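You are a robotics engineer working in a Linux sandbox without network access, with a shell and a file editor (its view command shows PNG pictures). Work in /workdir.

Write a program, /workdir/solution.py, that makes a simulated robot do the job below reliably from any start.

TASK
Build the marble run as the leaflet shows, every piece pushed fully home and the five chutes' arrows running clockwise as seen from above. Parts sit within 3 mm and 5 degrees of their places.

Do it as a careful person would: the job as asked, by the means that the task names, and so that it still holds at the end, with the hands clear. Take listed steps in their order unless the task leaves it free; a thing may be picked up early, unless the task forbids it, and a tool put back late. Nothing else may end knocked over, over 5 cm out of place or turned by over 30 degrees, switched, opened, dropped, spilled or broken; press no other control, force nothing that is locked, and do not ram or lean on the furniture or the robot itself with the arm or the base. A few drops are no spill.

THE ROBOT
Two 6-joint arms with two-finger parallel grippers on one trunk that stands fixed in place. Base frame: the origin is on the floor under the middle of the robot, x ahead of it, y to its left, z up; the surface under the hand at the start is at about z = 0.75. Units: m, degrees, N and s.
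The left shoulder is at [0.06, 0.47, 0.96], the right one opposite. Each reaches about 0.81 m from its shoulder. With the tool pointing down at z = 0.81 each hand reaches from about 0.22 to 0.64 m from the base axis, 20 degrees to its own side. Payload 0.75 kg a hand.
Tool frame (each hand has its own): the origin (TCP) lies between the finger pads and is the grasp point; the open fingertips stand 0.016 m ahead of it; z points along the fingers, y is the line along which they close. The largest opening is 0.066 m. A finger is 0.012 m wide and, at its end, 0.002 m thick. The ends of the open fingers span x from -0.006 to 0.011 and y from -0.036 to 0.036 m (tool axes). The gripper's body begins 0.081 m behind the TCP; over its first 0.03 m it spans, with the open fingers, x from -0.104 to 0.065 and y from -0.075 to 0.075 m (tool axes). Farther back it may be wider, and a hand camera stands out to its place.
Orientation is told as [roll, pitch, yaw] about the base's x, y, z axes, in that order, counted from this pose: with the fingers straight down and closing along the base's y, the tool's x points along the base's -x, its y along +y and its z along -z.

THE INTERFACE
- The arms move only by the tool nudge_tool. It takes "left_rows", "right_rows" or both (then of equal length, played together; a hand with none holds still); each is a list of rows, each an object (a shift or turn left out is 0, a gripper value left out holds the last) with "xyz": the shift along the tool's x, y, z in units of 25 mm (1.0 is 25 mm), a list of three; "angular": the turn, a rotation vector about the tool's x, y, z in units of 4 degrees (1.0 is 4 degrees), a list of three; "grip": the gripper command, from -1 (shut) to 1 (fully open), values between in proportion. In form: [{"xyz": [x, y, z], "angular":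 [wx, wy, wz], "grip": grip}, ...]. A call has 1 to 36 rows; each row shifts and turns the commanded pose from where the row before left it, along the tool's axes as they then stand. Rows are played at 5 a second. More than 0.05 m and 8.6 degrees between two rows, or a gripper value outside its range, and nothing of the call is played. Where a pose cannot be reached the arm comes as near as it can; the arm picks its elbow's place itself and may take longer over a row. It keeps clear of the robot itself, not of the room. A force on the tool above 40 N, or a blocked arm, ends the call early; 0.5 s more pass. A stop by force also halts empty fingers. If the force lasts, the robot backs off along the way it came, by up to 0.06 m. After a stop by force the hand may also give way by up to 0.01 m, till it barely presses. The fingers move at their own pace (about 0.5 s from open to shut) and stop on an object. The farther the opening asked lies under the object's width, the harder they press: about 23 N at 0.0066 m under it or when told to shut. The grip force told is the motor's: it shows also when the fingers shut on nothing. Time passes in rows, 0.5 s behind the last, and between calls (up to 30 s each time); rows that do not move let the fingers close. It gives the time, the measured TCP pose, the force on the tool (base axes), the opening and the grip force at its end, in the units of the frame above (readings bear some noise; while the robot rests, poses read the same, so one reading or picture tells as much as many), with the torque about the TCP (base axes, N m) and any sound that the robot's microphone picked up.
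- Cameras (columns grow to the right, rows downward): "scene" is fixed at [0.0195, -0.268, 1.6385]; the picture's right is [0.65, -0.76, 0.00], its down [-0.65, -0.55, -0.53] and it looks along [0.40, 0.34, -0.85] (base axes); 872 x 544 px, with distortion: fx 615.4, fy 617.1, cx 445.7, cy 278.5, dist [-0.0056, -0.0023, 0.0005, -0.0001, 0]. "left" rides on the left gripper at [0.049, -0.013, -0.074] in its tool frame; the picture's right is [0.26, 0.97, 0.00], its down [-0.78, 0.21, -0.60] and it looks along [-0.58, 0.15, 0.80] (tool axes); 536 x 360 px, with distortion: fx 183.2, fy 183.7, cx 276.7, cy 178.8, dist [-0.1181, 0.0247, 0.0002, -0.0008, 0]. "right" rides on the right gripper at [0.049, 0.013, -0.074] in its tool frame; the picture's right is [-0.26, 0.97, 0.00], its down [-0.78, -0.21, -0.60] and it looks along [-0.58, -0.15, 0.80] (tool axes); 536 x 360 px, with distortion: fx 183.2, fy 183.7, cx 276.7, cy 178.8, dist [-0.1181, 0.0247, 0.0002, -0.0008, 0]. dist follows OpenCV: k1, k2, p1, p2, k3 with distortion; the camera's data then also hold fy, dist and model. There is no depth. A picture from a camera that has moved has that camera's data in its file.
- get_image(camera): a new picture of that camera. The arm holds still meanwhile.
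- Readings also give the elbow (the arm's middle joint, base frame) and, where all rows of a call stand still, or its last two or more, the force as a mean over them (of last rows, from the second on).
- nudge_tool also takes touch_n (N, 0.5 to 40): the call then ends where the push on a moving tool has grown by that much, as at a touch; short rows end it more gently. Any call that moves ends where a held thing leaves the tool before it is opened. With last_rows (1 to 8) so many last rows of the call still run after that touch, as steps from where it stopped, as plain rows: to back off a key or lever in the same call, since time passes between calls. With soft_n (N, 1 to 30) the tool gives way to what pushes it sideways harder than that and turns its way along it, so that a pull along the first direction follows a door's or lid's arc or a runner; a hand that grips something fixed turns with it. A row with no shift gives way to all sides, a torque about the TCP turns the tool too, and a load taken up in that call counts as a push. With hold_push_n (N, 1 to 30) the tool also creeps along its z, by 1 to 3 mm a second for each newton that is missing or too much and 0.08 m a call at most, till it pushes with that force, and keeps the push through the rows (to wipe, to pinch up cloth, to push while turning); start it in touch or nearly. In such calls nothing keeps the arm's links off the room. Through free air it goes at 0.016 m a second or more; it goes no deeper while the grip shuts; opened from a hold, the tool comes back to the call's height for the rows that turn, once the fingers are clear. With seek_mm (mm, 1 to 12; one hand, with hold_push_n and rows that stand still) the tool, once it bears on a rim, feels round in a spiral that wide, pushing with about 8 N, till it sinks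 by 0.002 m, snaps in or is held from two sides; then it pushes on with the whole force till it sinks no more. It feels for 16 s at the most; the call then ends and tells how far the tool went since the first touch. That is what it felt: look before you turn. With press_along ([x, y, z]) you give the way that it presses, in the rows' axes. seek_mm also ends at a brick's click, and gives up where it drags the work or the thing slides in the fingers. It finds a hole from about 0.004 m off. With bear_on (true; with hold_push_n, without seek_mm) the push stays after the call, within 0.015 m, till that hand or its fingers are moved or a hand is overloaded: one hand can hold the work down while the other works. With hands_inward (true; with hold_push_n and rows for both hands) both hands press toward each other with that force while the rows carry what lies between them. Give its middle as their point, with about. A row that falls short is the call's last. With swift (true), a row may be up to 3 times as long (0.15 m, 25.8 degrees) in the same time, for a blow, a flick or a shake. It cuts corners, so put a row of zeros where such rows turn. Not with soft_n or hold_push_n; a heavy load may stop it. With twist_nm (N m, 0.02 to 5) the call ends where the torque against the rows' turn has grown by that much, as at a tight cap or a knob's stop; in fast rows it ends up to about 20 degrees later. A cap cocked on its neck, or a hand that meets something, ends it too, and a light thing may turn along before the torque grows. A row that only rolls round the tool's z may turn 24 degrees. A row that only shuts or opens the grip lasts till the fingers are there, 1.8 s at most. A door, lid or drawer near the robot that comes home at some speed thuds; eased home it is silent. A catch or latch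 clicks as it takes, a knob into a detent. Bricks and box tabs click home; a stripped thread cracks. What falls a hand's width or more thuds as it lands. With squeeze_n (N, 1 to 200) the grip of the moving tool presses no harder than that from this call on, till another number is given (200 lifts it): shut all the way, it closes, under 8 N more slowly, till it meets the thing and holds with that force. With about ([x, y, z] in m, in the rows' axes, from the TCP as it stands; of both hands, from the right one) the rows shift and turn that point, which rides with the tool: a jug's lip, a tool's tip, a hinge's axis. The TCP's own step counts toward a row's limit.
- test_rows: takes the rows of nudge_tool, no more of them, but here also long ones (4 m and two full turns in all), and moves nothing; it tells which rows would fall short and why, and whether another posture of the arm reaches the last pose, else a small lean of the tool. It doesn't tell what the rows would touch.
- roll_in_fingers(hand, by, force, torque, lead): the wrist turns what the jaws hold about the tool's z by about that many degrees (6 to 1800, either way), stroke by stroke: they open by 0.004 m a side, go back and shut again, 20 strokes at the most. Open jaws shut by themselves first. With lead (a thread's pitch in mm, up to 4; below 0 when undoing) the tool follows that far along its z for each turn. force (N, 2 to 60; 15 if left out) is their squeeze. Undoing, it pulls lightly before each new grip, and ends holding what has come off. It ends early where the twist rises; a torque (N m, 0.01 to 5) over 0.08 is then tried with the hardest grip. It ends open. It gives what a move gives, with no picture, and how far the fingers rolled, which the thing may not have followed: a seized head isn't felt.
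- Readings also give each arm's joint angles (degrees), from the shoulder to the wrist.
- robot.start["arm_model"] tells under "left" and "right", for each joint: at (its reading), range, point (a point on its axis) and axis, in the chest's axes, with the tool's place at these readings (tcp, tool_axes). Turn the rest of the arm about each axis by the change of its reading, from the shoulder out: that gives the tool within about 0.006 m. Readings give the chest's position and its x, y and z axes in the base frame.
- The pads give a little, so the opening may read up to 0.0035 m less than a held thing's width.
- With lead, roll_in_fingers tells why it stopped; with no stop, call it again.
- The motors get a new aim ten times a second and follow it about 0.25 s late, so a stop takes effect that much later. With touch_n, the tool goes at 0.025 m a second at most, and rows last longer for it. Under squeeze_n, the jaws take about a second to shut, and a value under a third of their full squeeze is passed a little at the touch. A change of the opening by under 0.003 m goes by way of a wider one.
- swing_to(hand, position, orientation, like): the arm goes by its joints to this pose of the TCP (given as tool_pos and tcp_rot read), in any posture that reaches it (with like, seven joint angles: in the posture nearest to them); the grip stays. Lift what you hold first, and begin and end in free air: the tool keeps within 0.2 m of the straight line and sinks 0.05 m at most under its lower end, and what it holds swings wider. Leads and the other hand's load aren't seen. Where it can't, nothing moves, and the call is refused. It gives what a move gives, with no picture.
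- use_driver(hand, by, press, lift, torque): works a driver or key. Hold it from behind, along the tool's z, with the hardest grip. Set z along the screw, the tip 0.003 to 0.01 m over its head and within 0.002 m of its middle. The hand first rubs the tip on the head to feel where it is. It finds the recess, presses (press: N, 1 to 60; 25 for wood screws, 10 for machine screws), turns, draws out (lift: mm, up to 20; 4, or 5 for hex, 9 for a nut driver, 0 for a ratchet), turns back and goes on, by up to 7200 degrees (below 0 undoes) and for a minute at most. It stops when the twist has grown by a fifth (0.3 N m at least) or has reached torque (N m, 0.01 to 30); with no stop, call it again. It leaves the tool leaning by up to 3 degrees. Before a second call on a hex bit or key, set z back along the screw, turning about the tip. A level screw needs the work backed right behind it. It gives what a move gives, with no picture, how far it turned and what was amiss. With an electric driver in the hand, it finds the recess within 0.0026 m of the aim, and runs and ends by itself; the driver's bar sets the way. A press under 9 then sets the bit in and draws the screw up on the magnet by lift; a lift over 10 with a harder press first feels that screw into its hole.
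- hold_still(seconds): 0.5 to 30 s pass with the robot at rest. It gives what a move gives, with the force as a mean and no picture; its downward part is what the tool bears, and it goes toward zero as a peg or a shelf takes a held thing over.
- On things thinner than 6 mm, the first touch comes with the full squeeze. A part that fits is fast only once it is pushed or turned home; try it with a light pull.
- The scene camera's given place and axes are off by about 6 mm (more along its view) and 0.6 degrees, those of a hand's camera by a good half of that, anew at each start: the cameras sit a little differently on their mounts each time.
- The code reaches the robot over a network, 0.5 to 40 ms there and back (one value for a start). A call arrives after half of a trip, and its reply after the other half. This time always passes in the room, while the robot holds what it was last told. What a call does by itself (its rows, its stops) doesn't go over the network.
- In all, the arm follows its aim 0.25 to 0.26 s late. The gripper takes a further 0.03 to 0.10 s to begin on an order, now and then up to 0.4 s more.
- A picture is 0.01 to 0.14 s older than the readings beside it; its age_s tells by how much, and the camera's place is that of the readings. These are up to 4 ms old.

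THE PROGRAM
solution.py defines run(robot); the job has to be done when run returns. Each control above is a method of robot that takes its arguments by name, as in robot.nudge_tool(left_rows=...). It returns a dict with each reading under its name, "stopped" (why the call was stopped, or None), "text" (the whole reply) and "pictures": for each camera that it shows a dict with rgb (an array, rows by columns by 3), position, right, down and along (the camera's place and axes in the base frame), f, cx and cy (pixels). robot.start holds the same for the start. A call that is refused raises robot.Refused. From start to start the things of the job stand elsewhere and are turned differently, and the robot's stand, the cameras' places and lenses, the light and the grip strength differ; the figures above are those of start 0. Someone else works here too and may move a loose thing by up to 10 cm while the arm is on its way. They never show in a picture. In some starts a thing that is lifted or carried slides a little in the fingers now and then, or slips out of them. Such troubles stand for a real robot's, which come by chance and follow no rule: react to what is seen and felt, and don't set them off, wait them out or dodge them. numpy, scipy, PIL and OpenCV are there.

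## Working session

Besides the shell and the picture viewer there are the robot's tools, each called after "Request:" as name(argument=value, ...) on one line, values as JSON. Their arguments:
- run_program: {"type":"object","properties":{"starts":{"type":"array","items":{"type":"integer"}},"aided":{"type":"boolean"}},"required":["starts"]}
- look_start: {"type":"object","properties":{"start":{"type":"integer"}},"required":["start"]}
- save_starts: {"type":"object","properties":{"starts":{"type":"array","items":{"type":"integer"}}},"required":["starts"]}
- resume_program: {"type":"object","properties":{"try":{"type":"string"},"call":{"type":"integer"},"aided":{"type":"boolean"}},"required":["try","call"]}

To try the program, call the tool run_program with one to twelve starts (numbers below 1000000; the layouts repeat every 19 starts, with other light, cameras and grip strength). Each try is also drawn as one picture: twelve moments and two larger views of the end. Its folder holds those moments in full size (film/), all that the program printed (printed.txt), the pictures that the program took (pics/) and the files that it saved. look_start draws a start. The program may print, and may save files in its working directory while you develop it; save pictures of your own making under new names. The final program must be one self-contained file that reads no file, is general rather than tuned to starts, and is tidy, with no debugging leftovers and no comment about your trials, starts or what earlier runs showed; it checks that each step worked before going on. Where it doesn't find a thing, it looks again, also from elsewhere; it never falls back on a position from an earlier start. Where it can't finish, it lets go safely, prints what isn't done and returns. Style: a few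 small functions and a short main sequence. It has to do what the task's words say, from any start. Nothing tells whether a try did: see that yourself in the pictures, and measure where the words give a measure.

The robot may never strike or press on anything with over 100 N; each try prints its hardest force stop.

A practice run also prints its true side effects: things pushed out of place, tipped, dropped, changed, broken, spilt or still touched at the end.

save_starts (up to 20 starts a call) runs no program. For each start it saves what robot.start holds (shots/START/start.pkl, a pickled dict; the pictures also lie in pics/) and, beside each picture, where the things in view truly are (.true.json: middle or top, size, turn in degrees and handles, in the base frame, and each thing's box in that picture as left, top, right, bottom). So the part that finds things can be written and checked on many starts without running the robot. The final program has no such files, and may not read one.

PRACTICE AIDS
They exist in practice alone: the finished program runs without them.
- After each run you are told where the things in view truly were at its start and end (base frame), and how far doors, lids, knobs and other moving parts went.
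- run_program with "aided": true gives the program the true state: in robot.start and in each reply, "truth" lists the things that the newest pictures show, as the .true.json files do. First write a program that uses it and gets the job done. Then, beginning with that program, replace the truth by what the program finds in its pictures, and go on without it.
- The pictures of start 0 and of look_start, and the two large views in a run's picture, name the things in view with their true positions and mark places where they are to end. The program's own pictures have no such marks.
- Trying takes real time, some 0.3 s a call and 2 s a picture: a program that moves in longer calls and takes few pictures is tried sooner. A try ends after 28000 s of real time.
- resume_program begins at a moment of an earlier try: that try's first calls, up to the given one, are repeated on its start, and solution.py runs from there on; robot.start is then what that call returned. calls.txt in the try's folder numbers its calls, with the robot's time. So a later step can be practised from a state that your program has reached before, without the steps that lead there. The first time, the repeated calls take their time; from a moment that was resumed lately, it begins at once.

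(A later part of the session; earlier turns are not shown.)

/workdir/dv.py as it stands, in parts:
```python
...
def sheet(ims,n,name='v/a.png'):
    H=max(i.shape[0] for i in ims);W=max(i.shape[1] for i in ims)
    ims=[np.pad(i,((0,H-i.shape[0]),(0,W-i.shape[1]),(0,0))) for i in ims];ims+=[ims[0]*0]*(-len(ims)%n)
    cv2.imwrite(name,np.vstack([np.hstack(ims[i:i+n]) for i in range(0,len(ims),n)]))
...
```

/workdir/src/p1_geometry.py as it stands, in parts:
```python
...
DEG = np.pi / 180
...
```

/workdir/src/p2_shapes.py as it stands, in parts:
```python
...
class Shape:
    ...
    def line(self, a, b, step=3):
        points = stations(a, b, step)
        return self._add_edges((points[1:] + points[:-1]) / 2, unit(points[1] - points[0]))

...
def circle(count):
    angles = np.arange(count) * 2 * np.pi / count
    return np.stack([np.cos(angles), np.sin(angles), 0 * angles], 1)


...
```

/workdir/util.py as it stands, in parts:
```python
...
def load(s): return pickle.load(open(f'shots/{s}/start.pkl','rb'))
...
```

```bash
cd /workdir; cat xdev.py x1.py dv.py util.py tr.py
```

```text
import pickle,time,sys
np.set_printoptions(suppress=True,precision=2,linewidth=220)
class Spy:
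    def __init__(s,robot): s.r=robot;s.start=robot.start;s.Refused=robot.Refused;s.truth=robot.start.get('truth');s.n=0;s.f=open('log.pkl','wb')
    def __getattr__(s,k):
        def f(**kw):
            o=getattr(s.r,k)(**kw);s.n+=1
            if k=='get_image': s.truth=o.get('truth')
            extra=[l for l in o['text'].split('\n') if not l.startswith(('left_','right_','time_s','chest','left joints','right joints','taken'))]
            if extra: print('   #',s.n,extra)
            return o
        return f
def kind_of(name):
    for k in list(CHUTES)+['tube','dish','funnel','spire']:
        if k in name: return k
def truth_body(t):
    k=kind_of(t['name']);R=rotation(Z*t['yaw']*DEG)
    return Body(SHAPES[k],frame(R,t['centre']-R@[.04085*(k=='dish'),0,.022]),k)
def keep(robot,tag,view,arm,**kw):
    pickle.dump(dict(tag=tag,n=robot.n,pic=view.picture,pose=view.pose,tool=arm.pose,opening=arm.opening,truth=robot.truth,**kw),robot.f);robot.f.flush()
def run(robot):
    robot=Spy(robot);arms=[Arm(robot,h) for h in ('left','right')]
    for a in arms: a.swing(a.joints_for(rest_pose(a)))
    plate=seek_plate(arms);print('plate',plate[:3,3]*1e3,heading(plate[:,0])/DEG)
    stand=Body(stand_shape(),plate);H=[]
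    for a in arms:
        t=time.process_time();vs=calibrate(a,stand)
        print(a.name,len(a.sightings),a.errors[:6]/DEG,a.errors[6:9]/MM,a.errors[9:12]/DEG,a.errors[12:15]/MM,a.errors[15:]/DEG,time.process_time()-t)
        for q,b,seen,I in a.sightings:
            m=gap(b.pose,a.camera_at(q)@seen,b.centre);print('    ',m[:3]/MM,m[3:]/DEG,round(m@I@m,1))
        for v in vs: keep(robot,'cal',v,a,plate=plate)
        print('lag at rest',(a.aim-a.q-a.lead(a.q,a.direction))/DEG)
        for spot in [(-0.15,.25,.12,-20,10),(0,.03,.12,-40,35),(-.05,.05,.24,-40,20)]:
            a.move(looking_pose(a,plate,*spot));q0=a.aim.copy()
            for k in list(range(1,7))+list(range(5,-7,-1))+list(range(-5,5)):
                a.command([q0+k*DEG*np.array([.15,.4,.3,.25,.25,.25])]);H.append((a.name,spot,k,a.aim,a.q,a.force,a.lead(a.q,1),a.lead(a.q,-1)))
            a.direction=np.ones(6)
        # press on the plate
        g=looking_pose(a,plate,-.05,0,.035,-45,35);a.move(shifted(g,.08*Z),opening=0);a.move(g,pace=.5);a.settle(g);print('settled',gap(g,a.pose,g[:3,3])/np.repeat([MM,DEG],3),apply(inverse(plate),a.pose[:3,3])/MM)
        a.move(shifted(g,-.007*Z),pace=.1);q0=a.aim.copy();K=np.array([43*4,265,227,10,37,10.])
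        for F in (0,4,8,12,16,20,24,12,0):
            a.command([q0+a.chain(a.q)[1][:,2]*-F/K]*3)
            print('press',F,apply(inverse(plate),apply(a.pose,[.0086,0,.015]))/MM,a.force,a.reply[a.name+'_torque'],(a.aim-a.q-a.lead(a.q,0))/DEG,'tau',-a.chain(a.q)[1]@np.r_[a.force,a.reply[a.name+'_torque']])
            if F in (0,24): keep(robot,'press',a.look(),a,plate=plate)
        a.move(shifted(g,.12*Z),pace=.5);a.move(rest_pose(a),opening=WIDE)
    pickle.dump(H,open('hyst.pkl','wb'))
from core import *
import pickle
np.set_printoptions(suppress=True,precision=2,linewidth=200)
def draw(v,bodies,z=2,crop=None,gamma=.8,col=(0,255,255),cover=False):
    im=(255*(v.picture['rgb'][:,:,::-1]/255.)**gamma).astype(np.uint8)
    if cover: im[v.covered>0,2]=120
    im=cv2.resize(im,None,fx=z,fy=z,interpolation=cv2.INTER_CUBIC)
    for b in bodies:
        for u in (v.edges(b,[o for o in bodies if o is not b])[0]+.5)*z-.5: cv2.circle(im,tuple(np.round(u).astype(int)),1 if z>1.5 else 0,col,-1)
    if crop is not None:
        x,y,w,h=[int(round(a*z)) for a in crop];im=np.pad(im,((h,h),(w,w),(0,0)))[y+h:y+2*h,x+w:x+2*w]
    return im
def sheet(ims,n,name='v/a.png'):
    H=max(i.shape[0] for i in ims);W=max(i.shape[1] for i in ims)
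    ims=[np.pad(i,((0,H-i.shape[0]),(0,W-i.shape[1]),(0,0))) for i in ims];ims+=[ims[0]*0]*(-len(ims)%n)
    cv2.imwrite(name,np.vstack([np.hstack(ims[i:i+n]) for i in range(0,len(ims),n)]))
def kind_of(name):
    for k in list(CHUTES)+['tube','dish','funnel','spire']:
        if k in name: return k
def truth_body(t):
    k=kind_of(t['name']);R=rotation(Z*t['yaw']*DEG)
    return Body(SHAPES[k],frame(R,t['centre']-R@[.04085*(k=='dish'),0,.022]),k)
import numpy as np, cv2, pickle, json
def load(s): return pickle.load(open(f'shots/{s}/start.pkl','rb'))
def proj(p,X):
    X=np.asarray(X,float)
    R=np.array([p['right'],p['down'],p['along']])
    c=(X-p['position'])@R.T
    x=c[...,0]/c[...,2];y=c[...,1]/c[...,2]
    k1,k2,p1,p2,k3=p['dist']
    r2=x*x+y*y
    g=1+k1*r2+k2*r2**2+k3*r2**3
    xd=x*g+2*p1*x*y+p2*(r2+2*x*x);yd=y*g+p1*(r2+2*y*y)+2*p2*x*y
    return np.stack([p['f']*xd+p['cx'],p['fy']*yd+p['cy']],-1)
def top(p,z=0.76,res=0.0016,xr=(0.15,0.8),yr=(-0.42,0.52)):
    xs=np.arange(xr[1],xr[0],-res);ys=np.arange(yr[1],yr[0],-res)
    X=np.stack(list(np.meshgrid(xs,ys,indexing='ij'))+[np.full((len(xs),len(ys)),z)],-1)
    uv=proj(p,X).astype(np.float32)
    return cv2.remap(p['rgb'][:,:,::-1],uv[...,0],uv[...,1],cv2.INTER_LINEAR)
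import json,glob
def truth(s):
    T={}
    for c in ['scene','left','right']:
        for t in json.load(open(f'shots/{s}/pics/000_{c}.true.json'))['things']:
            T[(t['name'],tuple(t.get('centre',t.get('top'))))]=t
    return list(T.values())
```

Request:
run_program(starts=[16,15,10,6], aided=true)

```text
start 16: the program ran to its end; ended at 261 s after 265 calls; force stops 0; side effects: none; picture: runs/006_start16/film.png
truly, at the start (base frame, m): finish dish middle [0.383, 0.032, 0.778], turned 101.0 degrees; blue chute middle [0.58, 0.285, 0.778], turned -88.0 degrees; red chute middle [0.321, -0.202, 0.775], turned -71.0 degrees; yellow chute middle [0.45, 0.285, 0.778], turned 88.0 degrees; purple chute middle [0.515, 0.29, 0.778], turned -92.0 degrees; orange chute middle [0.388, 0.3, 0.778], turned 100.0 degrees; column tube middle [0.549, -0.101, 0.778], turned 103.0 degrees; column tube middle [0.58, -0.163, 0.778], turned -90.0 degrees; column tube middle [0.58, -0.226, 0.778], turned -90.0 degrees; column tube middle [0.317, 0.144, 0.772], turned -43.0 degrees; column tube middle [0.503, -0.15, 0.778], turned -1.0 degrees; column tube middle [0.514, -0.226, 0.778], turned -90.0 degrees; column tube middle [0.416, -0.234, 0.778], turned -101.0 degrees; column tube middle [0.448, -0.163, 0.778], turned -90.0 degrees; column tube middle [0.654, 0.142, 0.772], turned 66.0 degrees; column tube middle [0.299, -0.002, 0.772], turned 177.0 degrees
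truly, at the end (base frame, m): finish dish middle [0.383, 0.032, 0.778], turned 101.0 degrees; blue chute middle [0.58, 0.285, 0.778], turned -88.0 degrees; red chute middle [0.321, -0.202, 0.775], turned -71.0 degrees; yellow chute middle [0.45, 0.285, 0.778], turned 88.0 degrees; purple chute middle [0.515, 0.29, 0.778], turned -92.0 degrees; orange chute middle [0.388, 0.3, 0.778], turned 100.0 degrees; column tube middle [0.58, -0.226, 0.778], turned -90.0 degrees; column tube middle [0.317, 0.144, 0.772], turned -43.0 degrees; column tube middle [0.514, -0.226, 0.778], turned -90.0 degrees; column tube middle [0.416, -0.234, 0.778], turned -102.0 degrees; column tube middle [0.448, -0.163, 0.778], turned -90.0 degrees; column tube middle [0.654, 0.142, 0.772], turned 66.0 degrees; column tube middle [0.299, -0.002, 0.772], turned 177.0 degrees; marble funnel middle [0.41, 0.155, 0.778], turned -90.0 degrees; spire middle [0.394, -0.173, 0.778], turned 178.0 degrees; kitchen scale tare button middle [0.584, -0.475, 0.769], slid to -0.0 (shut 0.0, open 0.002)
truly, parts that move: kitchen scale tare button slides from 0 (shut) to 2 (open) mm: -0 at the start, -0 to -0 on the way, -0 at the end
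0.84  2.27  0.65] tau [-0.09 19.26 13.84 -0.27  5.2   0.02]
press 12 [-47.34  -3.87  16.71] [-0.01  0.55 19.72] [-0.09, -0.14, 0.0] [-0.22  2.65  1.57  0.31  0.22 -0.4 ] tau [-0.22 12.01  6.93 -0.18  2.19 -0.02]
press 0 [-46.2   -5.83  16.59] [ 0.06 -0.18  4.41] [0.13, 0.14, 0.04] [-0.03  1.    0.1  -0.7  -0.19  0.52] tau [0.01 2.52 1.42 0.01 0.32 0.03]
right 11 [-0.02 -0.01 -0.23  2.42 -1.92  0.28] [-17.11  33.95  -2.07] [ 0.07 -0.05 -0.85] [-2.68 -1.52  1.44] [-0.31 -0.59  0.3 ] 1.155558321
     [ 0.04 -0.02 -0.18] [ 0.24 -0.13  0.18] 1.1
     [ 0.22  0.1  -1.72] [ 1.52  0.96 -0.2 ] 141.2
     [0.14 0.11 0.4 ] [-0.09 -0.18  0.07] 4.3
     [ 0.13 -0.06  0.69] [-0.15 -0.13  0.06] 9.6
     [ 0.1  -0.22 -0.16] [-0.01 -0.15 -0.02] 3.3
     [-0.18  0.57 -0.39] [-0.01 -0.18  0.02] 3.8
     [0.18 0.01 0.06] [-0.09 -0.03  0.06] 2.0
     [-0.15 -0.02  0.48] [-0.01  0.11  0.17] 4.4
     [-0.22  0.27 -0.46] [-0.11  0.14 -0.06] 3.5
     [ 0.3   0.42 -0.19] [-0.16 -0.05  0.01] 3.3
     [ 1.34  1.72 -9.33] [-2.3   1.17 -0.29] 23.7
lag at rest [-0.26 -0.43  0.19  0.06 -0.   -0.1 ]
settled [-0.33  0.9   1.62  0.22 -0.26  0.06] [-49.68  -0.91  33.38]
press 0 [-47.91   2.02  16.41] [-1.78 -2.73  8.69] [-0.13, 0.11, -0.04] [ 0.22  1.53  0.36  0.16  0.01 -0.21] tau [ 0.27  4.89  2.06  0.11  0.2  -0.02]
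press 4 [-47.84   2.    16.43] [-0.18 -1.29 12.55] [-0.05, 0.07, -0.01] [ 0.26  2.07  0.8   0.31  0.58 -0.04] tau [ 0.45  7.84  4.25  0.22  1.04 -0.01]
press 8 [-47.85   1.84  16.55] [ 2.62  2.35 15.89] [-0.01, -0.05, 0.0] [0.35 2.64 1.24 0.09 1.11 0.38] tau [ 0.34 10.9   7.02  0.37  2.26  0.02]
press 12 [-48.2    1.14  16.4 ] [ 3.02  2.39 19.04] [0.33, -0.18, 0.01] [ 0.34  3.2   1.74  0.48  1.3  -0.11] tau [ 0.51 13.32  8.61  0.36  2.97 -0.06]
press 16 [-48.32   0.87  16.36] [ 6.64  7.26 23.62] [0.2, -0.13, 0.04] [ 0.5   3.77  2.14 -0.21  1.82  0.7 ] tau [ 0.29 17.2  12.06  0.47  4.35  0.  ]
press 20 [-48.63   0.58  16.42] [ 8.12  8.49 26.79] [0.15, -0.1, 0.03] [ 0.43  4.36  2.52  0.37  2.29 -0.1 ] tau [ 0.53 19.51 13.76  0.6   4.91  0.  ]
press 24 [-48.8    0.21  16.44] [10.81 12.15 31.41] [0.26, -0.2, 0.02] [0.52 4.97 2.83 0.23 2.87 0.43] tau [ 0.38 23.41 17.02  0.66  6.31 -0.01]
press 12 [-48.93   0.56  16.25] [ 0.68 -0.53 21.68] [0.27, -0.06, -0.03] [ 0.34  3.21  1.82  0.13  0.82 -0.2 ] tau [ 0.59 14.24  8.3   0.29  2.48 -0.11]
press 0 [-48.23   2.13  16.17] [ 1.35  0.53 10.76] [-0.15, 0.11, -0.02] [ 0.25  1.63 -0.   -0.04  0.53  0.1 ] tau [0.48 6.99 4.21 0.24 1.14 0.  ]

start 15: the program ran to its end; ended at 270 s after 265 calls; force stops 0; side effects: none; picture: runs/006_start15/film.png
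truly, at the start (base frame, m): finish dish middle [0.387, -0.071, 0.778], turned -87.0 degrees; blue chute middle [0.58, 0.185, 0.778], turned -88.0 degrees; red chute middle [0.358, -0.36, 0.778], turned -85.0 degrees; yellow chute middle [0.45, 0.185, 0.778], turned 88.0 degrees; purple chute middle [0.515, 0.19, 0.778], turned -92.0 degrees; orange chute middle [0.35, 0.254, 0.775], turned -63.0 degrees; column tube middle [0.58, -0.2, 0.778], turned -90.0 degrees; column tube middle [0.58, -0.263, 0.778], turned -90.0 degrees; column tube middle [0.58, -0.326, 0.778], turned -90.0 degrees; column tube middle [0.514, -0.2, 0.778], turned -90.0 degrees; column tube middle [0.514, -0.263, 0.778], turned -90.0 degrees; column tube middle [0.295, -0.229, 0.772], turned -142.0 degrees; column tube middle [0.31, -0.014, 0.772], turned 62.0 degrees; column tube middle [0.51, -0.326, 0.778], turned -20.0 degrees; column tube middle [0.604, 0.067, 0.778], turned 163.0 degrees; column tube middle [0.454, -0.197, 0.778], turned 33.0 degrees
truly, at the end (base frame, m): finish dish middle [0.387, -0.071, 0.778], turned -87.0 degrees; blue chute middle [0.58, 0.185, 0.778], turned -88.0 degrees; red chute middle [0.358, -0.36, 0.778], turned -85.0 degrees; yellow chute middle [0.45, 0.185, 0.778], turned 88.0 degrees; purple chute middle [0.515, 0.19, 0.778], turned -92.0 degrees; orange chute middle [0.35, 0.254, 0.775], turned -63.0 degrees; column tube middle [0.58, -0.2, 0.778], turned -90.0 degrees; column tube middle [0.58, -0.263, 0.778], turned -90.0 degrees; column tube middle [0.58, -0.326, 0.778], turned -90.0 degrees; column tube middle [0.514, -0.2, 0.778], turned -90.0 degrees; column tube middle [0.514, -0.263, 0.778], turned -90.0 degrees; column tube middle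 [0.295, -0.229, 0.772], turned -142.0 degrees; column tube middle [0.31, -0.014, 0.772], turned 62.0 degrees; column tube middle [0.51, -0.326, 0.778], turned -20.0 degrees; column tube middle [0.604, 0.067, 0.778], turned 163.0 degrees; column tube middle [0.454, -0.197, 0.778], turned 33.0 degrees
0.07] [-0.13  1.04  0.34  0.47 -0.36 -0.34] tau [-0.15  2.66  1.4  -0.04  0.26  0.06]
right 11 [ 0.05 -0.25 -0.31 -2.91 -0.29 -0.64] [17.13 12.4  -0.89] [-0.2   0.42  1.75] [-1.9  -2.22  4.5 ] [ 0.13 -0.17 -0.02] 1.103721223
     [ 0.24  0.06 -0.33] [ 0.11 -0.21  0.09] 1.9
     [ 0.33  0.03 -0.12] [ 0.02  0.18 -0.03] 1.9
     [ 0.29  0.09 -0.12] [ 0.03 -0.03 -0.02] 1.1
     [ 0.13 -0.01  0.1 ] [ 0.05 -0.    0.01] 0.5
     [-0.23  0.1  -0.26] [ 0.01 -0.05 -0.02] 1.7
     [-0.36  0.22 -0.3 ] [ 0.   -0.03  0.13] 2.5
     [-0.3  -0.54  0.95] [ 0.22 -0.2   0.13] 2.8
     [-0.06 -0.06  0.07] [-0.04  0.06  0.07] 0.6
     [-0.27  0.15  0.  ] [ 0.    0.16 -0.01] 2.1
     [-0.04 -0.14 -0.22] [-0.07  0.05 -0.06] 1.5
     [ 0.15 -0.11 -0.28] [-0.1   0.11 -0.03] 0.3
lag at rest [ 0.06 -0.17 -0.24 -0.15  0.05  0.18]
   # 245 ["right hand out of reach, approached as far as the arm can: row 6 (row 6: the arm would meet the robot's body; short by 0.01 m and 0.0 degrees)"]
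settled [  0.89  -0.06 -20.04  -0.09   0.24  -0.28] [-282.72 -220.62   55.03]
press 0 [-277.63 -217.61   36.28] [-1.41 -0.43  3.26] [-0.09, 0.12, -0.04] [  0.01  10.51  -0.18 181.13  49.47 179.58] tau [-0.12  0.47 -0.1  -0.    0.01 -0.04]
press 4 [-277.54 -217.52   36.28] [-1.31 -0.64  2.85] [-0.09, 0.12, -0.06] [  0.01  10.71   0.04 181.14  50.19 179.58] tau [-0.04  0.36 -0.22 -0.03 -0.05 -0.06]
press 8 [-277.44 -217.39   36.4 ] [-1.5  -0.12  2.82] [-0.09, 0.12, -0.03] [  0.01  10.92   0.22 181.15  51.01 179.58] tau [-0.2   0.39 -0.13  0.03 -0.02 -0.03]
press 12 [-277.33 -217.28   36.37] [-1.24 -0.59  2.84] [-0.08, 0.1, -0.02] [  0.01  11.11   0.44 181.15  51.75 179.58] tau [-0.08  0.39 -0.16  0.01 -0.01 -0.02]
press 16 [-277.23 -217.27   36.46] [-1.35 -0.13  2.64] [-0.11, 0.12, -0.07] [  0.02  11.35   0.65 181.16  52.46 179.59] tau [-0.14  0.34 -0.13 -0.01 -0.03 -0.06]
press 20 [-277.21 -217.17   36.45] [-1.19 -0.07  2.66] [-0.06, 0.08, -0.05] [  0.03  11.56   0.87 181.24  53.16 179.56] tau [-0.14  0.44  0.01 -0.    0.06 -0.05]
press 24 [-277.12 -217.35   36.45] [-1.07 -0.19  2.55] [-0.04, 0.08, -0.01] [  0.07  11.78   1.06 181.24  53.88 179.57] tau [-0.14  0.42  0.01  0.02  0.06 -0.02]
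press 12 [-277.77 -217.77   35.25] [-0.94 -2.06 -1.42] [0.06, -0.13, 0.07] [ -0.1   11.09   0.8  180.78  50.65 179.72] tau [ 0.15 -0.54 -1.09  0.02 -0.36  0.08]
press 0 [-278.34 -218.17   34.08] [-1.07 -0.46 -4.42] [0.13, -0.15, -0.04] [ -0.34  10.6    0.91 180.05  46.29 180.2 ] tau [-0.06 -1.08 -1.17 -0.02 -0.47 -0.03]

start 10: the program crashed; ended at 110 s after 116 calls; force stops 0; side effects: none; picture: runs/006_start10/film.png
truly, at the start (base frame, m): finish dish middle [0.349, 0.091, 0.778], turned 162.0 degrees; blue chute middle [0.58, 0.385, 0.778], turned -88.0 degrees; red chute middle [0.375, -0.055, 0.778], turned 93.0 degrees; yellow chute middle [0.45, 0.385, 0.778], turned 88.0 degrees; purple chute middle [0.5, 0.393, 0.778], turned -90.0 degrees; orange chute middle [0.342, 0.351, 0.775], turned -27.0 degrees; column tube middle [0.58, 0.0, 0.778], turned -90.0 degrees; column tube middle [0.547, -0.049, 0.778], turned -93.0 degrees; column tube middle [0.58, -0.126, 0.778], turned -90.0 degrees; column tube middle [0.388, 0.168, 0.778], turned -24.0 degrees; column tube middle [0.458, -0.141, 0.778], turned -141.0 degrees; column tube middle [0.523, 0.013, 0.778], turned 168.0 degrees; column tube middle [0.315, -0.075, 0.772], turned -33.0 degrees; column tube middle [0.427, -0.081, 0.778], turned 99.0 degrees; column tube middle [0.663, 0.373, 0.772], turned 166.0 degrees; column tube middle [0.34, 0.251, 0.778], turned -171.0 degrees
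truly, at the end (base frame, m): finish dish middle [0.349, 0.091, 0.778], turned 162.0 degrees; blue chute middle [0.58, 0.385, 0.778], turned -88.0 degrees; red chute middle [0.375, -0.055, 0.778], turned 93.0 degrees; yellow chute middle [0.45, 0.385, 0.778], turned 88.0 degrees; purple chute middle [0.5, 0.393, 0.778], turned -90.0 degrees; orange chute middle [0.342, 0.351, 0.775], turned -27.0 degrees; column tube middle [0.58, 0.0, 0.778], turned -90.0 degrees; column tube middle [0.547, -0.049, 0.778], turned -93.0 degrees; column tube middle [0.58, -0.126, 0.778], turned -90.0 degrees; column tube middle [0.388, 0.168, 0.778], turned -24.0 degrees; column tube middle [0.458, -0.141, 0.778], turned -141.0 degrees; column tube middle [0.523, 0.013, 0.778], turned 168.0 degrees; column tube middle [0.315, -0.075, 0.772], turned -33.0 degrees; column tube middle [0.427, -0.081, 0.778], turned 99.0 degrees; column tube middle [0.663, 0.373, 0.772], turned 166.0 degrees; column tube middle [0.34, 0.251, 0.778], turned -171.0 degrees
plate [516.16 118.1  756.  ] 1.363930344581604
left 11 [0.02 0.04 0.26 1.86 0.49 0.84] [ -8.53 -24.94  -0.87] [ 0.16 -0.2   0.77] [ 0.62 -2.51  2.77] [-0.32  0.    0.08] 1.125568455
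     [ 0.14 -0.4  -0.22] [-0.26 -0.13 -0.19] 2.9
     [ 0.13 -0.17 -0.85] [-0.08  0.13 -0.11] 3.3
     [ 0.24 -0.03 -0.03] [-0.02 -0.08 -0.01] 0.6
     [0.17 0.11 0.13] [0.07 0.   0.02] 1.2
     [-0.25 -0.01 -0.13] [ 0.03 -0.01  0.03] 1.1
     [ 0.3  -0.47 -0.12] [ 0.05 -0.09  0.1 ] 2.7
     [-0.01  0.14 -0.05] [-0.03 -0.11 -0.01] 0.6
     [-0.34  0.35  0.54] [-0.06 -0.04 -0.03] 1.7
     [-0.1  -0.24  0.13] [-0.05  0.02 -0.02] 1.2
     [ 0.12  0.12 -0.14] [ 0.04 -0.09 -0.05] 0.6
     [-0.22  1.69  0.69] [-0.99 -0.86 -0.24] 2.8
lag at rest [-0.14  0.19 -0.34 -0.24  0.15 -0.46]
   # 115 ["left hand out of reach, approached as far as the arm can: row 3 (row 3: the arm would meet the robot's body; short by 0.012 m and 1.0 degrees)"]
Traceback (most recent call last):
  File "solution.py", line 785, in run
    g=looking_pose(a,plate,-.05,0,.035,-45,35);a.move(shifted(g,.08*Z),opening=0);a.move(g,pace=.5);a.settle(g);print('settled',gap(g,a.pose,g[:3,3])/np.repeat([MM,DEG],3),apply(inverse(plate),a.pose[:3,3])/MM)
                                                                                                    ~~~~~~~~^^^
  File "solution.py", line 661, in settle
    self.move(goal, pace=0.15)
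    ~~~~~~~~~^^^^^^^^^^^^^^^^^
  File "solution.py", line 653, in move
    self.follow(self.path(goals, pace), opening, **options)
    ~~~~~~~~~~~^^^^^^^^^^^^^^^^^^^^^^^^^^^^^^^^^^^^^^^^^^^^
  File "solution.py", line 638, in follow
    self.command(aims, opening, **options)
    ~~~~~~~~~~~~^^^^^^^^^^^^^^^^^^^^^^^^^^
  File "solution.py", line 625, in command
    self._read(self.robot.nudge_tool(**{self.name + "_rows": rows}, **options))
               ~~~~~~~~~~~~~~~~~~~~~^^^^^^^^^^^^^^^^^^^^^^^^^^^^^^^^^^^^^^^^^^
  File "solution.py", line 751, in f
    o=getattr(s.r,k)(**kw);s.n+=1
Refused: row 1 steps farther than a row can; nothing moved

start 6: the program ran to its end; ended at 265 s after 265 calls; force stops 0; side effects: none; picture: runs/006_start6/film.png
truly, at the start (base frame, m): finish dish middle [0.391, 0.012, 0.776], turned 6.0 degrees; blue chute middle [0.63, 0.285, 0.778], turned -88.0 degrees; red chute middle [0.398, -0.062, 0.775], turned 175.0 degrees; yellow chute middle [0.43, 0.275, 0.778], turned 177.0 degrees; purple chute middle [0.565, 0.29, 0.778], turned -92.0 degrees; orange chute middle [0.429, 0.379, 0.775], turned 104.0 degrees; column tube middle [0.63, -0.1, 0.778], turned -90.0 degrees; column tube middle [0.63, -0.163, 0.778], turned -90.0 degrees; column tube middle [0.61, -0.258, 0.778], turned 21.0 degrees; column tube middle [0.564, -0.1, 0.778], turned -90.0 degrees; column tube middle [0.478, -0.237, 0.778], turned -74.0 degrees; column tube middle [0.509, -0.121, 0.778], turned 106.0 degrees; column tube middle [0.348, -0.205, 0.772], turned 179.0 degrees; column tube middle [0.403, -0.253, 0.778], turned 1.0 degrees; column tube middle [0.71, 0.251, 0.772], turned 91.0 degrees; column tube middle [0.496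, 0.366, 0.777], turned 70.0 degrees
truly, at the end (base frame, m): finish dish middle [0.39, 0.012, 0.776], turned 6.0 degrees; blue chute middle [0.63, 0.285, 0.778], turned -88.0 degrees; red chute middle [0.398, -0.062, 0.775], turned 175.0 degrees; yellow chute middle [0.43, 0.275, 0.778], turned 177.0 degrees; purple chute middle [0.565, 0.29, 0.778], turned -92.0 degrees; orange chute middle [0.429, 0.379, 0.775], turned 104.0 degrees; column tube middle [0.63, -0.1, 0.778], turned -90.0 degrees; column tube middle [0.63, -0.163, 0.778], turned -90.0 degrees; column tube middle [0.61, -0.258, 0.778], turned 21.0 degrees; column tube middle [0.564, -0.1, 0.778], turned -90.0 degrees; column tube middle [0.478, -0.237, 0.778], turned -74.0 degrees; column tube middle [0.509, -0.121, 0.778], turned 106.0 degrees; column tube middle [0.348, -0.205, 0.772], turned 179.0 degrees; column tube middle [0.403, -0.253, 0.778], turned 1.0 degrees; column tube middle [0.71, 0.251, 0.772], turned 91.0 degrees; column tube middle [0.496, 0.366, 0.777], turned 70.0 degrees
4 22.74 16.29  0.28  6.13 -0.02]
press 12 [-48.95  -0.29  15.85] [-0.53 -0.59 23.72] [0.13, 0.12, -0.07] [ 0.25  3.13  1.84  0.45  0.78 -0.34] tau [ 0.57 14.87  8.6   0.17  2.52 -0.06]
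press 0 [-47.7   -1.53  16.16] [-2.73  2.19 11.35] [0.12, 0.01, -0.01] [ 0.26  1.5   0.33  0.12 -0.08 -0.02] tau [ 0.18  6.54  3.    0.    0.68 -0.05]
right 11 [ 0.09 -0.15 -0.07 -1.98  1.79 -1.49] [ 23.82 -34.24  -2.38] [-0.1   0.08  3.35] [ 0.11 -1.09 -3.74] [ 0.34 -0.56 -0.22] 1.0985575179999998
     [ 0.35  0.05 -0.32] [ 0.17 -0.19  0.11] 2.6
     [0.05 0.08 0.04] [-0.1   0.38 -0.05] 2.4
     [-0.02  0.13  0.15] [ 0.05 -0.04  0.22] 2.3
     [0.13 0.12 0.4 ] [ 0.05 -0.04  0.21] 6.2
     [ 0.61 -0.05  0.08] [ 0.01  0.01 -0.06] 3.9
     [-0.76  0.08 -0.1 ] [ 0.01 -0.    0.04] 4.7
     [ 0.36  0.06 -0.45] [ 0.06 -0.17 -0.03] 3.8
     [ 0.53  0.49 -0.52] [-0.06 -0.15 -0.06] 3.7
     [-0.43 -0.1  -0.06] [-0.03  0.02 -0.06] 3.3
     [-0.06 -0.18 -0.37] [-0.06  0.12 -0.03] 2.1
     [-0.06 -0.01  2.3 ] [ 0.15  0.51 -0.05] 0.4
lag at rest [-0.12 -0.39  0.2  -0.06 -0.04  0.25]
settled [-0.06 -1.57 -2.04 -0.35  0.12 -0.01] [-49.87   1.55  37.05]
press 0 [-47.22   3.33  16.05] [-2.07 -1.16  7.4 ] [0.02, -0.08, 0.0] [-0.31  1.32  0.5   0.14  0.32  0.08] tau [-0.5   4.74  2.38 -0.01  0.61  0.03]
press 4 [-47.61   2.94  15.96] [-0.36  0.47  9.85] [0.15, -0.2, 0.03] [-0.29  1.89  1.03  0.05  0.69  0.11] tau [-0.43  6.97  4.18  0.03  1.45  0.05]
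press 8 [-47.72   2.77  15.85] [ 8.28  9.49 12.68] [-0.04, -0.07, 0.05] [-0.28  2.52  1.32  0.08  1.51  0.09] tau [-0.27 10.74  8.54  0.12  3.55  0.09]
press 12 [-48.61   1.8   15.6 ] [ 7.17  8.4  17.22] [0.14, -0.08, 0.0] [-0.33  3.15  1.75  0.43  1.74 -0.34] tau [-0.27 13.69 10.03  0.01  3.98 -0.02]
press 16 [-49.26   0.85  15.44] [ 5.53  6.7  22.73] [0.3, -0.21, -0.04] [-0.35  3.76  2.26  0.67  1.88 -0.61] tau [-0.27 17.23 11.74 -0.    4.45 -0.07]
press 20 [-49.52   0.61  15.23] [ 6.87  8.46 27.04] [0.26, -0.23, 0.0] [-0.32  4.34  2.67  0.58  2.45 -0.42] tau [-0.45 20.5  14.03  0.04  5.29 -0.01]
press 24 [-50.25  -0.36  15.16] [ 6.82  8.52 31.56] [0.22, -0.21, 0.03] [-0.33  4.93  3.24  0.63  2.5  -0.43] tau [-0.53 23.49 15.74  0.07  5.75  0.02]
press 12 [-50.33  -0.53  15.53] [-2.29 -1.82 22.42] [0.03, -0.07, -0.02] [-0.26  3.26  1.93 -0.    0.32  0.06] tau [-0.29 14.77  8.07  0.03  2.22  0.  ]
press 0 [-47.69   1.83  16.07] [-3.32 -3.28  8.25] [-0.09, 0.15, -0.02] [-0.22  1.32  0.76 -0.15 -0.57  0.1 ] tau [-0.13  4.67  1.8  -0.06  0.08 -0.04]
```

```bash
cd /workdir; head -27 runs/006_start16/printed.txt; head -27 runs/006_start15/printed.txt; head -16 runs/006_start6/printed.txt
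```

```text
plate [511.  65. 756.] 0.0
left 11 [ 0.03  0.2   0.07 -3.01 -2.19  0.46] [-15.86  36.99  -0.54] [-0.27 -0.15  0.95] [-2.81  4.56  0.01] [-0.14 -0.45  0.1 ] 1.162160771
     [ 0.2  -0.47 -0.32] [-0.28 -0.28 -0.07] 4.6
     [ 0.23 -0.05  0.12] [-0.04  0.27 -0.02] 1.6
     [ 0.28 -0.01 -0.05] [-0.01 -0.15  0.01] 1.4
     [ 0.14 -0.21  0.13] [ 0.01 -0.   -0.03] 1.1
     [-0.08 -0.03 -0.34] [ 0.04 -0.01  0.11] 2.0
     [ 0.39 -0.49 -0.14] [ 0.02 -0.02  0.14] 3.2
     [-0.33  0.16  0.17] [ 0.07 -0.15  0.01] 1.7
     [-0.56  0.26  0.36] [-0.03 -0.17 -0.08] 3.0
     [-0.05  0.05 -0.2 ] [-0.03  0.02  0.03] 0.7
     [-0.07  0.02 -0.36] [-0.07 -0.01  0.01] 1.4
     [ 0.45  0.09 -2.44] [0.84 0.73 0.09] 2.0
lag at rest [-0.01 -0.07 -0.28  0.22  0.15 -0.18]
settled [ 0.33 -0.42 -0.45 -0.08  0.13  0.1 ] [-50.33   0.42  35.45]
press 0 [-46.86  -4.82  16.62] [-4.05  4.8   6.8 ] [0.13, 0.12, 0.02] [-0.1   1.19 -0.29 -0.33  0.02  0.21] tau [-0.19  2.84  0.05 -0.01 -0.47  0.01]
press 4 [-46.62  -4.93  16.61] [-3.37  3.88  9.3 ] [-0.12, -0.11, -0.05] [-0.16  1.6   0.43  0.14  0.17 -0.37] tau [-0.04  4.9   1.66 -0.07  0.33 -0.04]
press 8 [-46.56  -5.12  16.68] [-1.68  2.57 14.31] [-0.18, -0.04, 0.04] [-0.14  2.09  0.93 -0.05  0.66 -0.34] tau [-0.35  8.3   4.15 -0.01  1.21  0.09]
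press 12 [-46.66  -4.89  16.79] [ 1.12 -0.4  15.97] [-0.27, -0.16, 0.01] [-0.06  2.6   1.46 -1.04  0.91  1.03] tau [-0.34 10.16  6.28 -0.11  2.2   0.06]
press 16 [-46.73  -4.67  16.83] [ 5.12 -5.29 19.71] [-0.12, -0.14, -0.02] [-0.12  3.16  1.74 -0.79  1.6   0.53] tau [-0.09 13.4   9.64 -0.22  3.53 -0.02]
press 20 [-46.87  -4.05  16.83] [ 6.26 -6.36 23.1 ] [-0.28, -0.25, -0.02] [-0.22  3.7   2.21 -0.17  1.88 -0.26] tau [-0.15 15.9  11.55 -0.22  4.34 -0.  ]
press 24 [-47.1   -3.6   16.85] [ 6.91 -7.29 28.11] [-0.38, -0.36, 0.01] [-0.17  4.25  2.6  -0.84  2.27  0.65] tau [-0.09 19.26 13.84 -0.27  5.2   0.02]
press 12 [-47.34  -3.87  16.71] [-0.01  0.55 19.72] [-0.09, -0.14, 0.0] [-0.22  2.65  1.57  0.31  0.22 -0.4 ] tau [-0.22 12.01  6.93 -0.18  2.19 -0.02]
press 0 [-46.2   -5.83  16.59] [ 0.06 -0.18  4.41] [0.13, 0.14, 0.04] [-0.03  1.    0.1  -0.7  -0.19  0.52] tau [0.01 2.52 1.42 0.01 0.32 0.03]
right 11 [-0.02 -0.01 -0.23  2.42 -1.92  0.28] [-17.11  33.95  -2.07] [ 0.07 -0.05 -0.85] [-2.68 -1.52  1.44] [-0.31 -0.59  0.3 ] 1.155558321
     [ 0.04 -0.02 -0.18] [ 0.24 -0.13  0.18] 1.1
     [ 0.22  0.1  -1.72] [ 1.52  0.96 -0.2 ] 141.2
plate [533.01 -53.43 756.  ] 0.9093687534332275
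left 11 [ 0.04 -0.04 -0.36 -2.06  0.75  1.71] [ 6.07 10.69 -0.32] [-0.19  0.38  1.5 ] [-7.99  0.74  6.64] [-0.12  0.12  0.18] 1.138185626
     [ 0.2  -0.46 -0.07] [-0.23 -0.25 -0.23] 4.0
     [ 0.26  0.11 -0.22] [0.03 0.4  0.01] 2.3
     [-0.01 -0.09 -0.28] [-0.08  0.05 -0.03] 1.8
     [0.22 0.09 0.34] [-0.03  0.05  0.03] 2.1
     [-0.2  -0.21 -0.14] [ 0.04 -0.15  0.07] 1.7
     [ 0.06 -0.59 -0.33] [ 0.07 -0.02  0.09] 2.1
     [-0.33  0.01 -0.42] [ 0.21 -0.29  0.04] 1.9
     [-0.68  0.3   0.66] [-0.16 -0.21 -0.03] 3.5
     [ 0.14 -0.02 -0.06] [-0.03  0.03  0.01] 0.3
     [ 0.28 -0.01 -0.32] [ 0.08 -0.14 -0.01] 1.1
     [ 0.31  0.65 -2.47] [ 0.25 -0.59 -0.01] 1.6
lag at rest [ 0.33 -0.46  0.04 -0.25  0.29  0.52]
settled [-0.25  0.55 -0.29  0.23  0.02  0.01] [-49.76  -0.55  35.29]
press 0 [-47.15  -4.62  16.52] [-4.67  6.89  5.79] [-0.01, 0.08, 0.0] [-0.06  0.89  0.66 -0.04 -0.64  0.15] tau [-0.26  2.5  -0.02  0.   -0.74  0.04]
press 4 [-46.89  -4.9   16.35] [-1.25  1.98 12.26] [0.02, -0.01, 0.0] [-0.15  1.47  1.   -0.17  0.3  -0.07] tau [-0.12  7.96  4.19 -0.28  0.97 -0.01]
press 8 [-46.99  -4.72  16.36] [ 0.42  0.38 13.53] [-0.22, -0.11, -0.03] [-0.15  2.01  1.57 -0.61  0.71  0.29] tau [-0.36  9.47  5.56 -0.34  1.72  0.03]
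press 12 [-47.09  -4.56  16.26] [ 4.72 -4.57 17.13] [-0.25, -0.12, 0.01] [-0.16  2.59  1.99 -1.07  1.3   0.84] tau [-0.73 13.06  8.78 -0.53  3.16  0.07]
press 16 [-47.16  -4.41  16.31] [ 4.64 -4.55 21.61] [-0.3, -0.23, -0.05] [-0.36  3.22  2.39 -0.47  1.96 -0.03] tau [-0.63 16.21 10.64 -0.66  3.78 -0.01]
press 20 [-48.06  -3.04  16.11] [ 5.22 -5.41 25.87] [-0.3, -0.23, 0.0] [-0.35  3.87  2.86 -0.67  1.98  0.06] tau [-0.64 19.26 12.57 -0.74  4.39  0.03]
press 24 [-48.23  -2.76  16.03] [ 13.15 -16.78  28.85] [-0.1, -0.14, 0.0] [-0.46  4.5   3.18 -0.57  2.6   0.14] tau [-0.32 23.42 17.31 -0.91  6.78 -0.02]
press 12 [-48.64  -2.81  16.3 ] [ 1.79 -1.42 18.  ] [-0.23, -0.06, 0.0] [-0.31  2.92  1.56  0.22  0.95 -0.26] tau [-0.4  12.84  7.89 -0.38  2.55  0.07]
press 0 [-47.62  -4.55  16.57] [-0.21  0.48  4.18] [0.07, 0.09, 0.07] [-0.13  1.04  0.34  0.47 -0.36 -0.34] tau [-0.15  2.66  1.4  -0.04  0.26  0.06]
right 11 [ 0.05 -0.25 -0.31 -2.91 -0.29 -0.64] [17.13 12.4  -0.89] [-0.2   0.42  1.75] [-1.9  -2.22  4.5 ] [ 0.13 -0.17 -0.02] 1.103721223
     [ 0.24  0.06 -0.33] [ 0.11 -0.21  0.09] 1.9
     [ 0.33  0.03 -0.12] [ 0.02  0.18 -0.03] 1.9
plate [562.66  18.73 756.  ] 2.8624112606048584
left 11 [ 0.05 -0.16  0.06  3.05  0.59  1.3 ] [-25.91 -39.93  -2.31] [0.1  0.01 1.86] [ 4.44 -3.2  -7.57] [-0.39 -0.14 -0.02] 1.104764241
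     [-0.02 -0.4  -0.06] [-0.27 -0.15 -0.38] 2.8
     [ 0.12 -0.14 -0.04] [-0.02  0.33 -0.04] 1.7
     [-0.17 -0.02  0.3 ] [ 0.04 -0.   -0.05] 0.9
     [0.11 0.4  0.26] [0.03 0.06 0.2 ] 4.8
     [-0.27 -0.14 -0.17] [-0.02 -0.05  0.01] 1.3
     [ 0.51 -0.32 -0.54] [0.09 0.04 0.14] 4.3
     [-0.32  0.05  0.37] [ 0.01 -0.14 -0.02] 2.0
     [-0.39  0.2  -0.08] [ 0.09 -0.04 -0.17] 4.1
     [-0.26 -0.19  0.13] [-0.11  0.03 -0.03] 1.9
     [ 0.32 -0.06 -0.25] [-0.03 -0.06 -0.03] 0.9
     [0.16 2.11 1.49] [-1.12 -1.17 -0.36] 1.4
lag at rest [ 0.5  -0.28  0.14 -0.12 -0.13  0.55]
settled [ 0.26  0.29  1.29  0.01 -0.06 -0.19] [-50.28  -0.28  33.71]
press 0 [-47.33  -2.08  16.53] [-3.25  2.69  9.79] [0.13, 0.16, -0.05] [ 0.23  1.46  0.46  0.45 -0.07 -0.31] tau [ 0.21  5.32  2.08  0.05  0.26 -0.03]
```

```bash
cd /workdir; python -c "import matplotlib" ; cat > hy.py <<'E'
from dv import *
W=260;H=200
ims=[]
for s in (16,6):
    D=pickle.load(open(f'runs/006_start{s}/hyst.pkl','rb'))
    for name in ('left','right'):
      for spot in list(dict.fromkeys(d[1] for d in D))[:2]:
        R=[d for d in D if d[0]==name and d[1]==spot]
        aim=np.array([d[3] for d in R])/DEG;q=np.array([d[4] for d in R])/DEG
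        lp=R[0][6]/DEG;lm=R[0][7]/DEG
        for j in range(6):
            im=np.full((H,W,3),255,np.uint8);sc=[80,30,40,50,50,50][j]
            a=aim[:,j]-aim[11,j];e=aim[:,j]-q[:,j];mid=(lp[j]+lm[j])/2
            P=np.c_[W/2+a*sc,H/2-(e-mid)*90].astype(np.int32)
            for v in (lp[j],lm[j]): cv2.line(im,(0,int(H/2-(v-mid)*90)),(W,int(H/2-(v-mid)*90)),(0,180,0),1)
            cv2.polylines(im,[P],False,(200,0,0),1)
            for p in P: cv2.circle(im,tuple(p),2,(0,0,200),-1)
            cv2.putText(im,f'{s}{name[0]} j{j} {mid:.2f} +-{lp[j]-mid:.2f}',(2,12),0,.45,(0,0,0));im[:,-1]=0;im[-1]=0
            ims.append(im)
sheet(ims,6)
E
python hy.py
```

```text
Traceback (most recent call last):
  File "<string>", line 1, in <module>
    import matplotlib
ModuleNotFoundError: No module named 'matplotlib'
```

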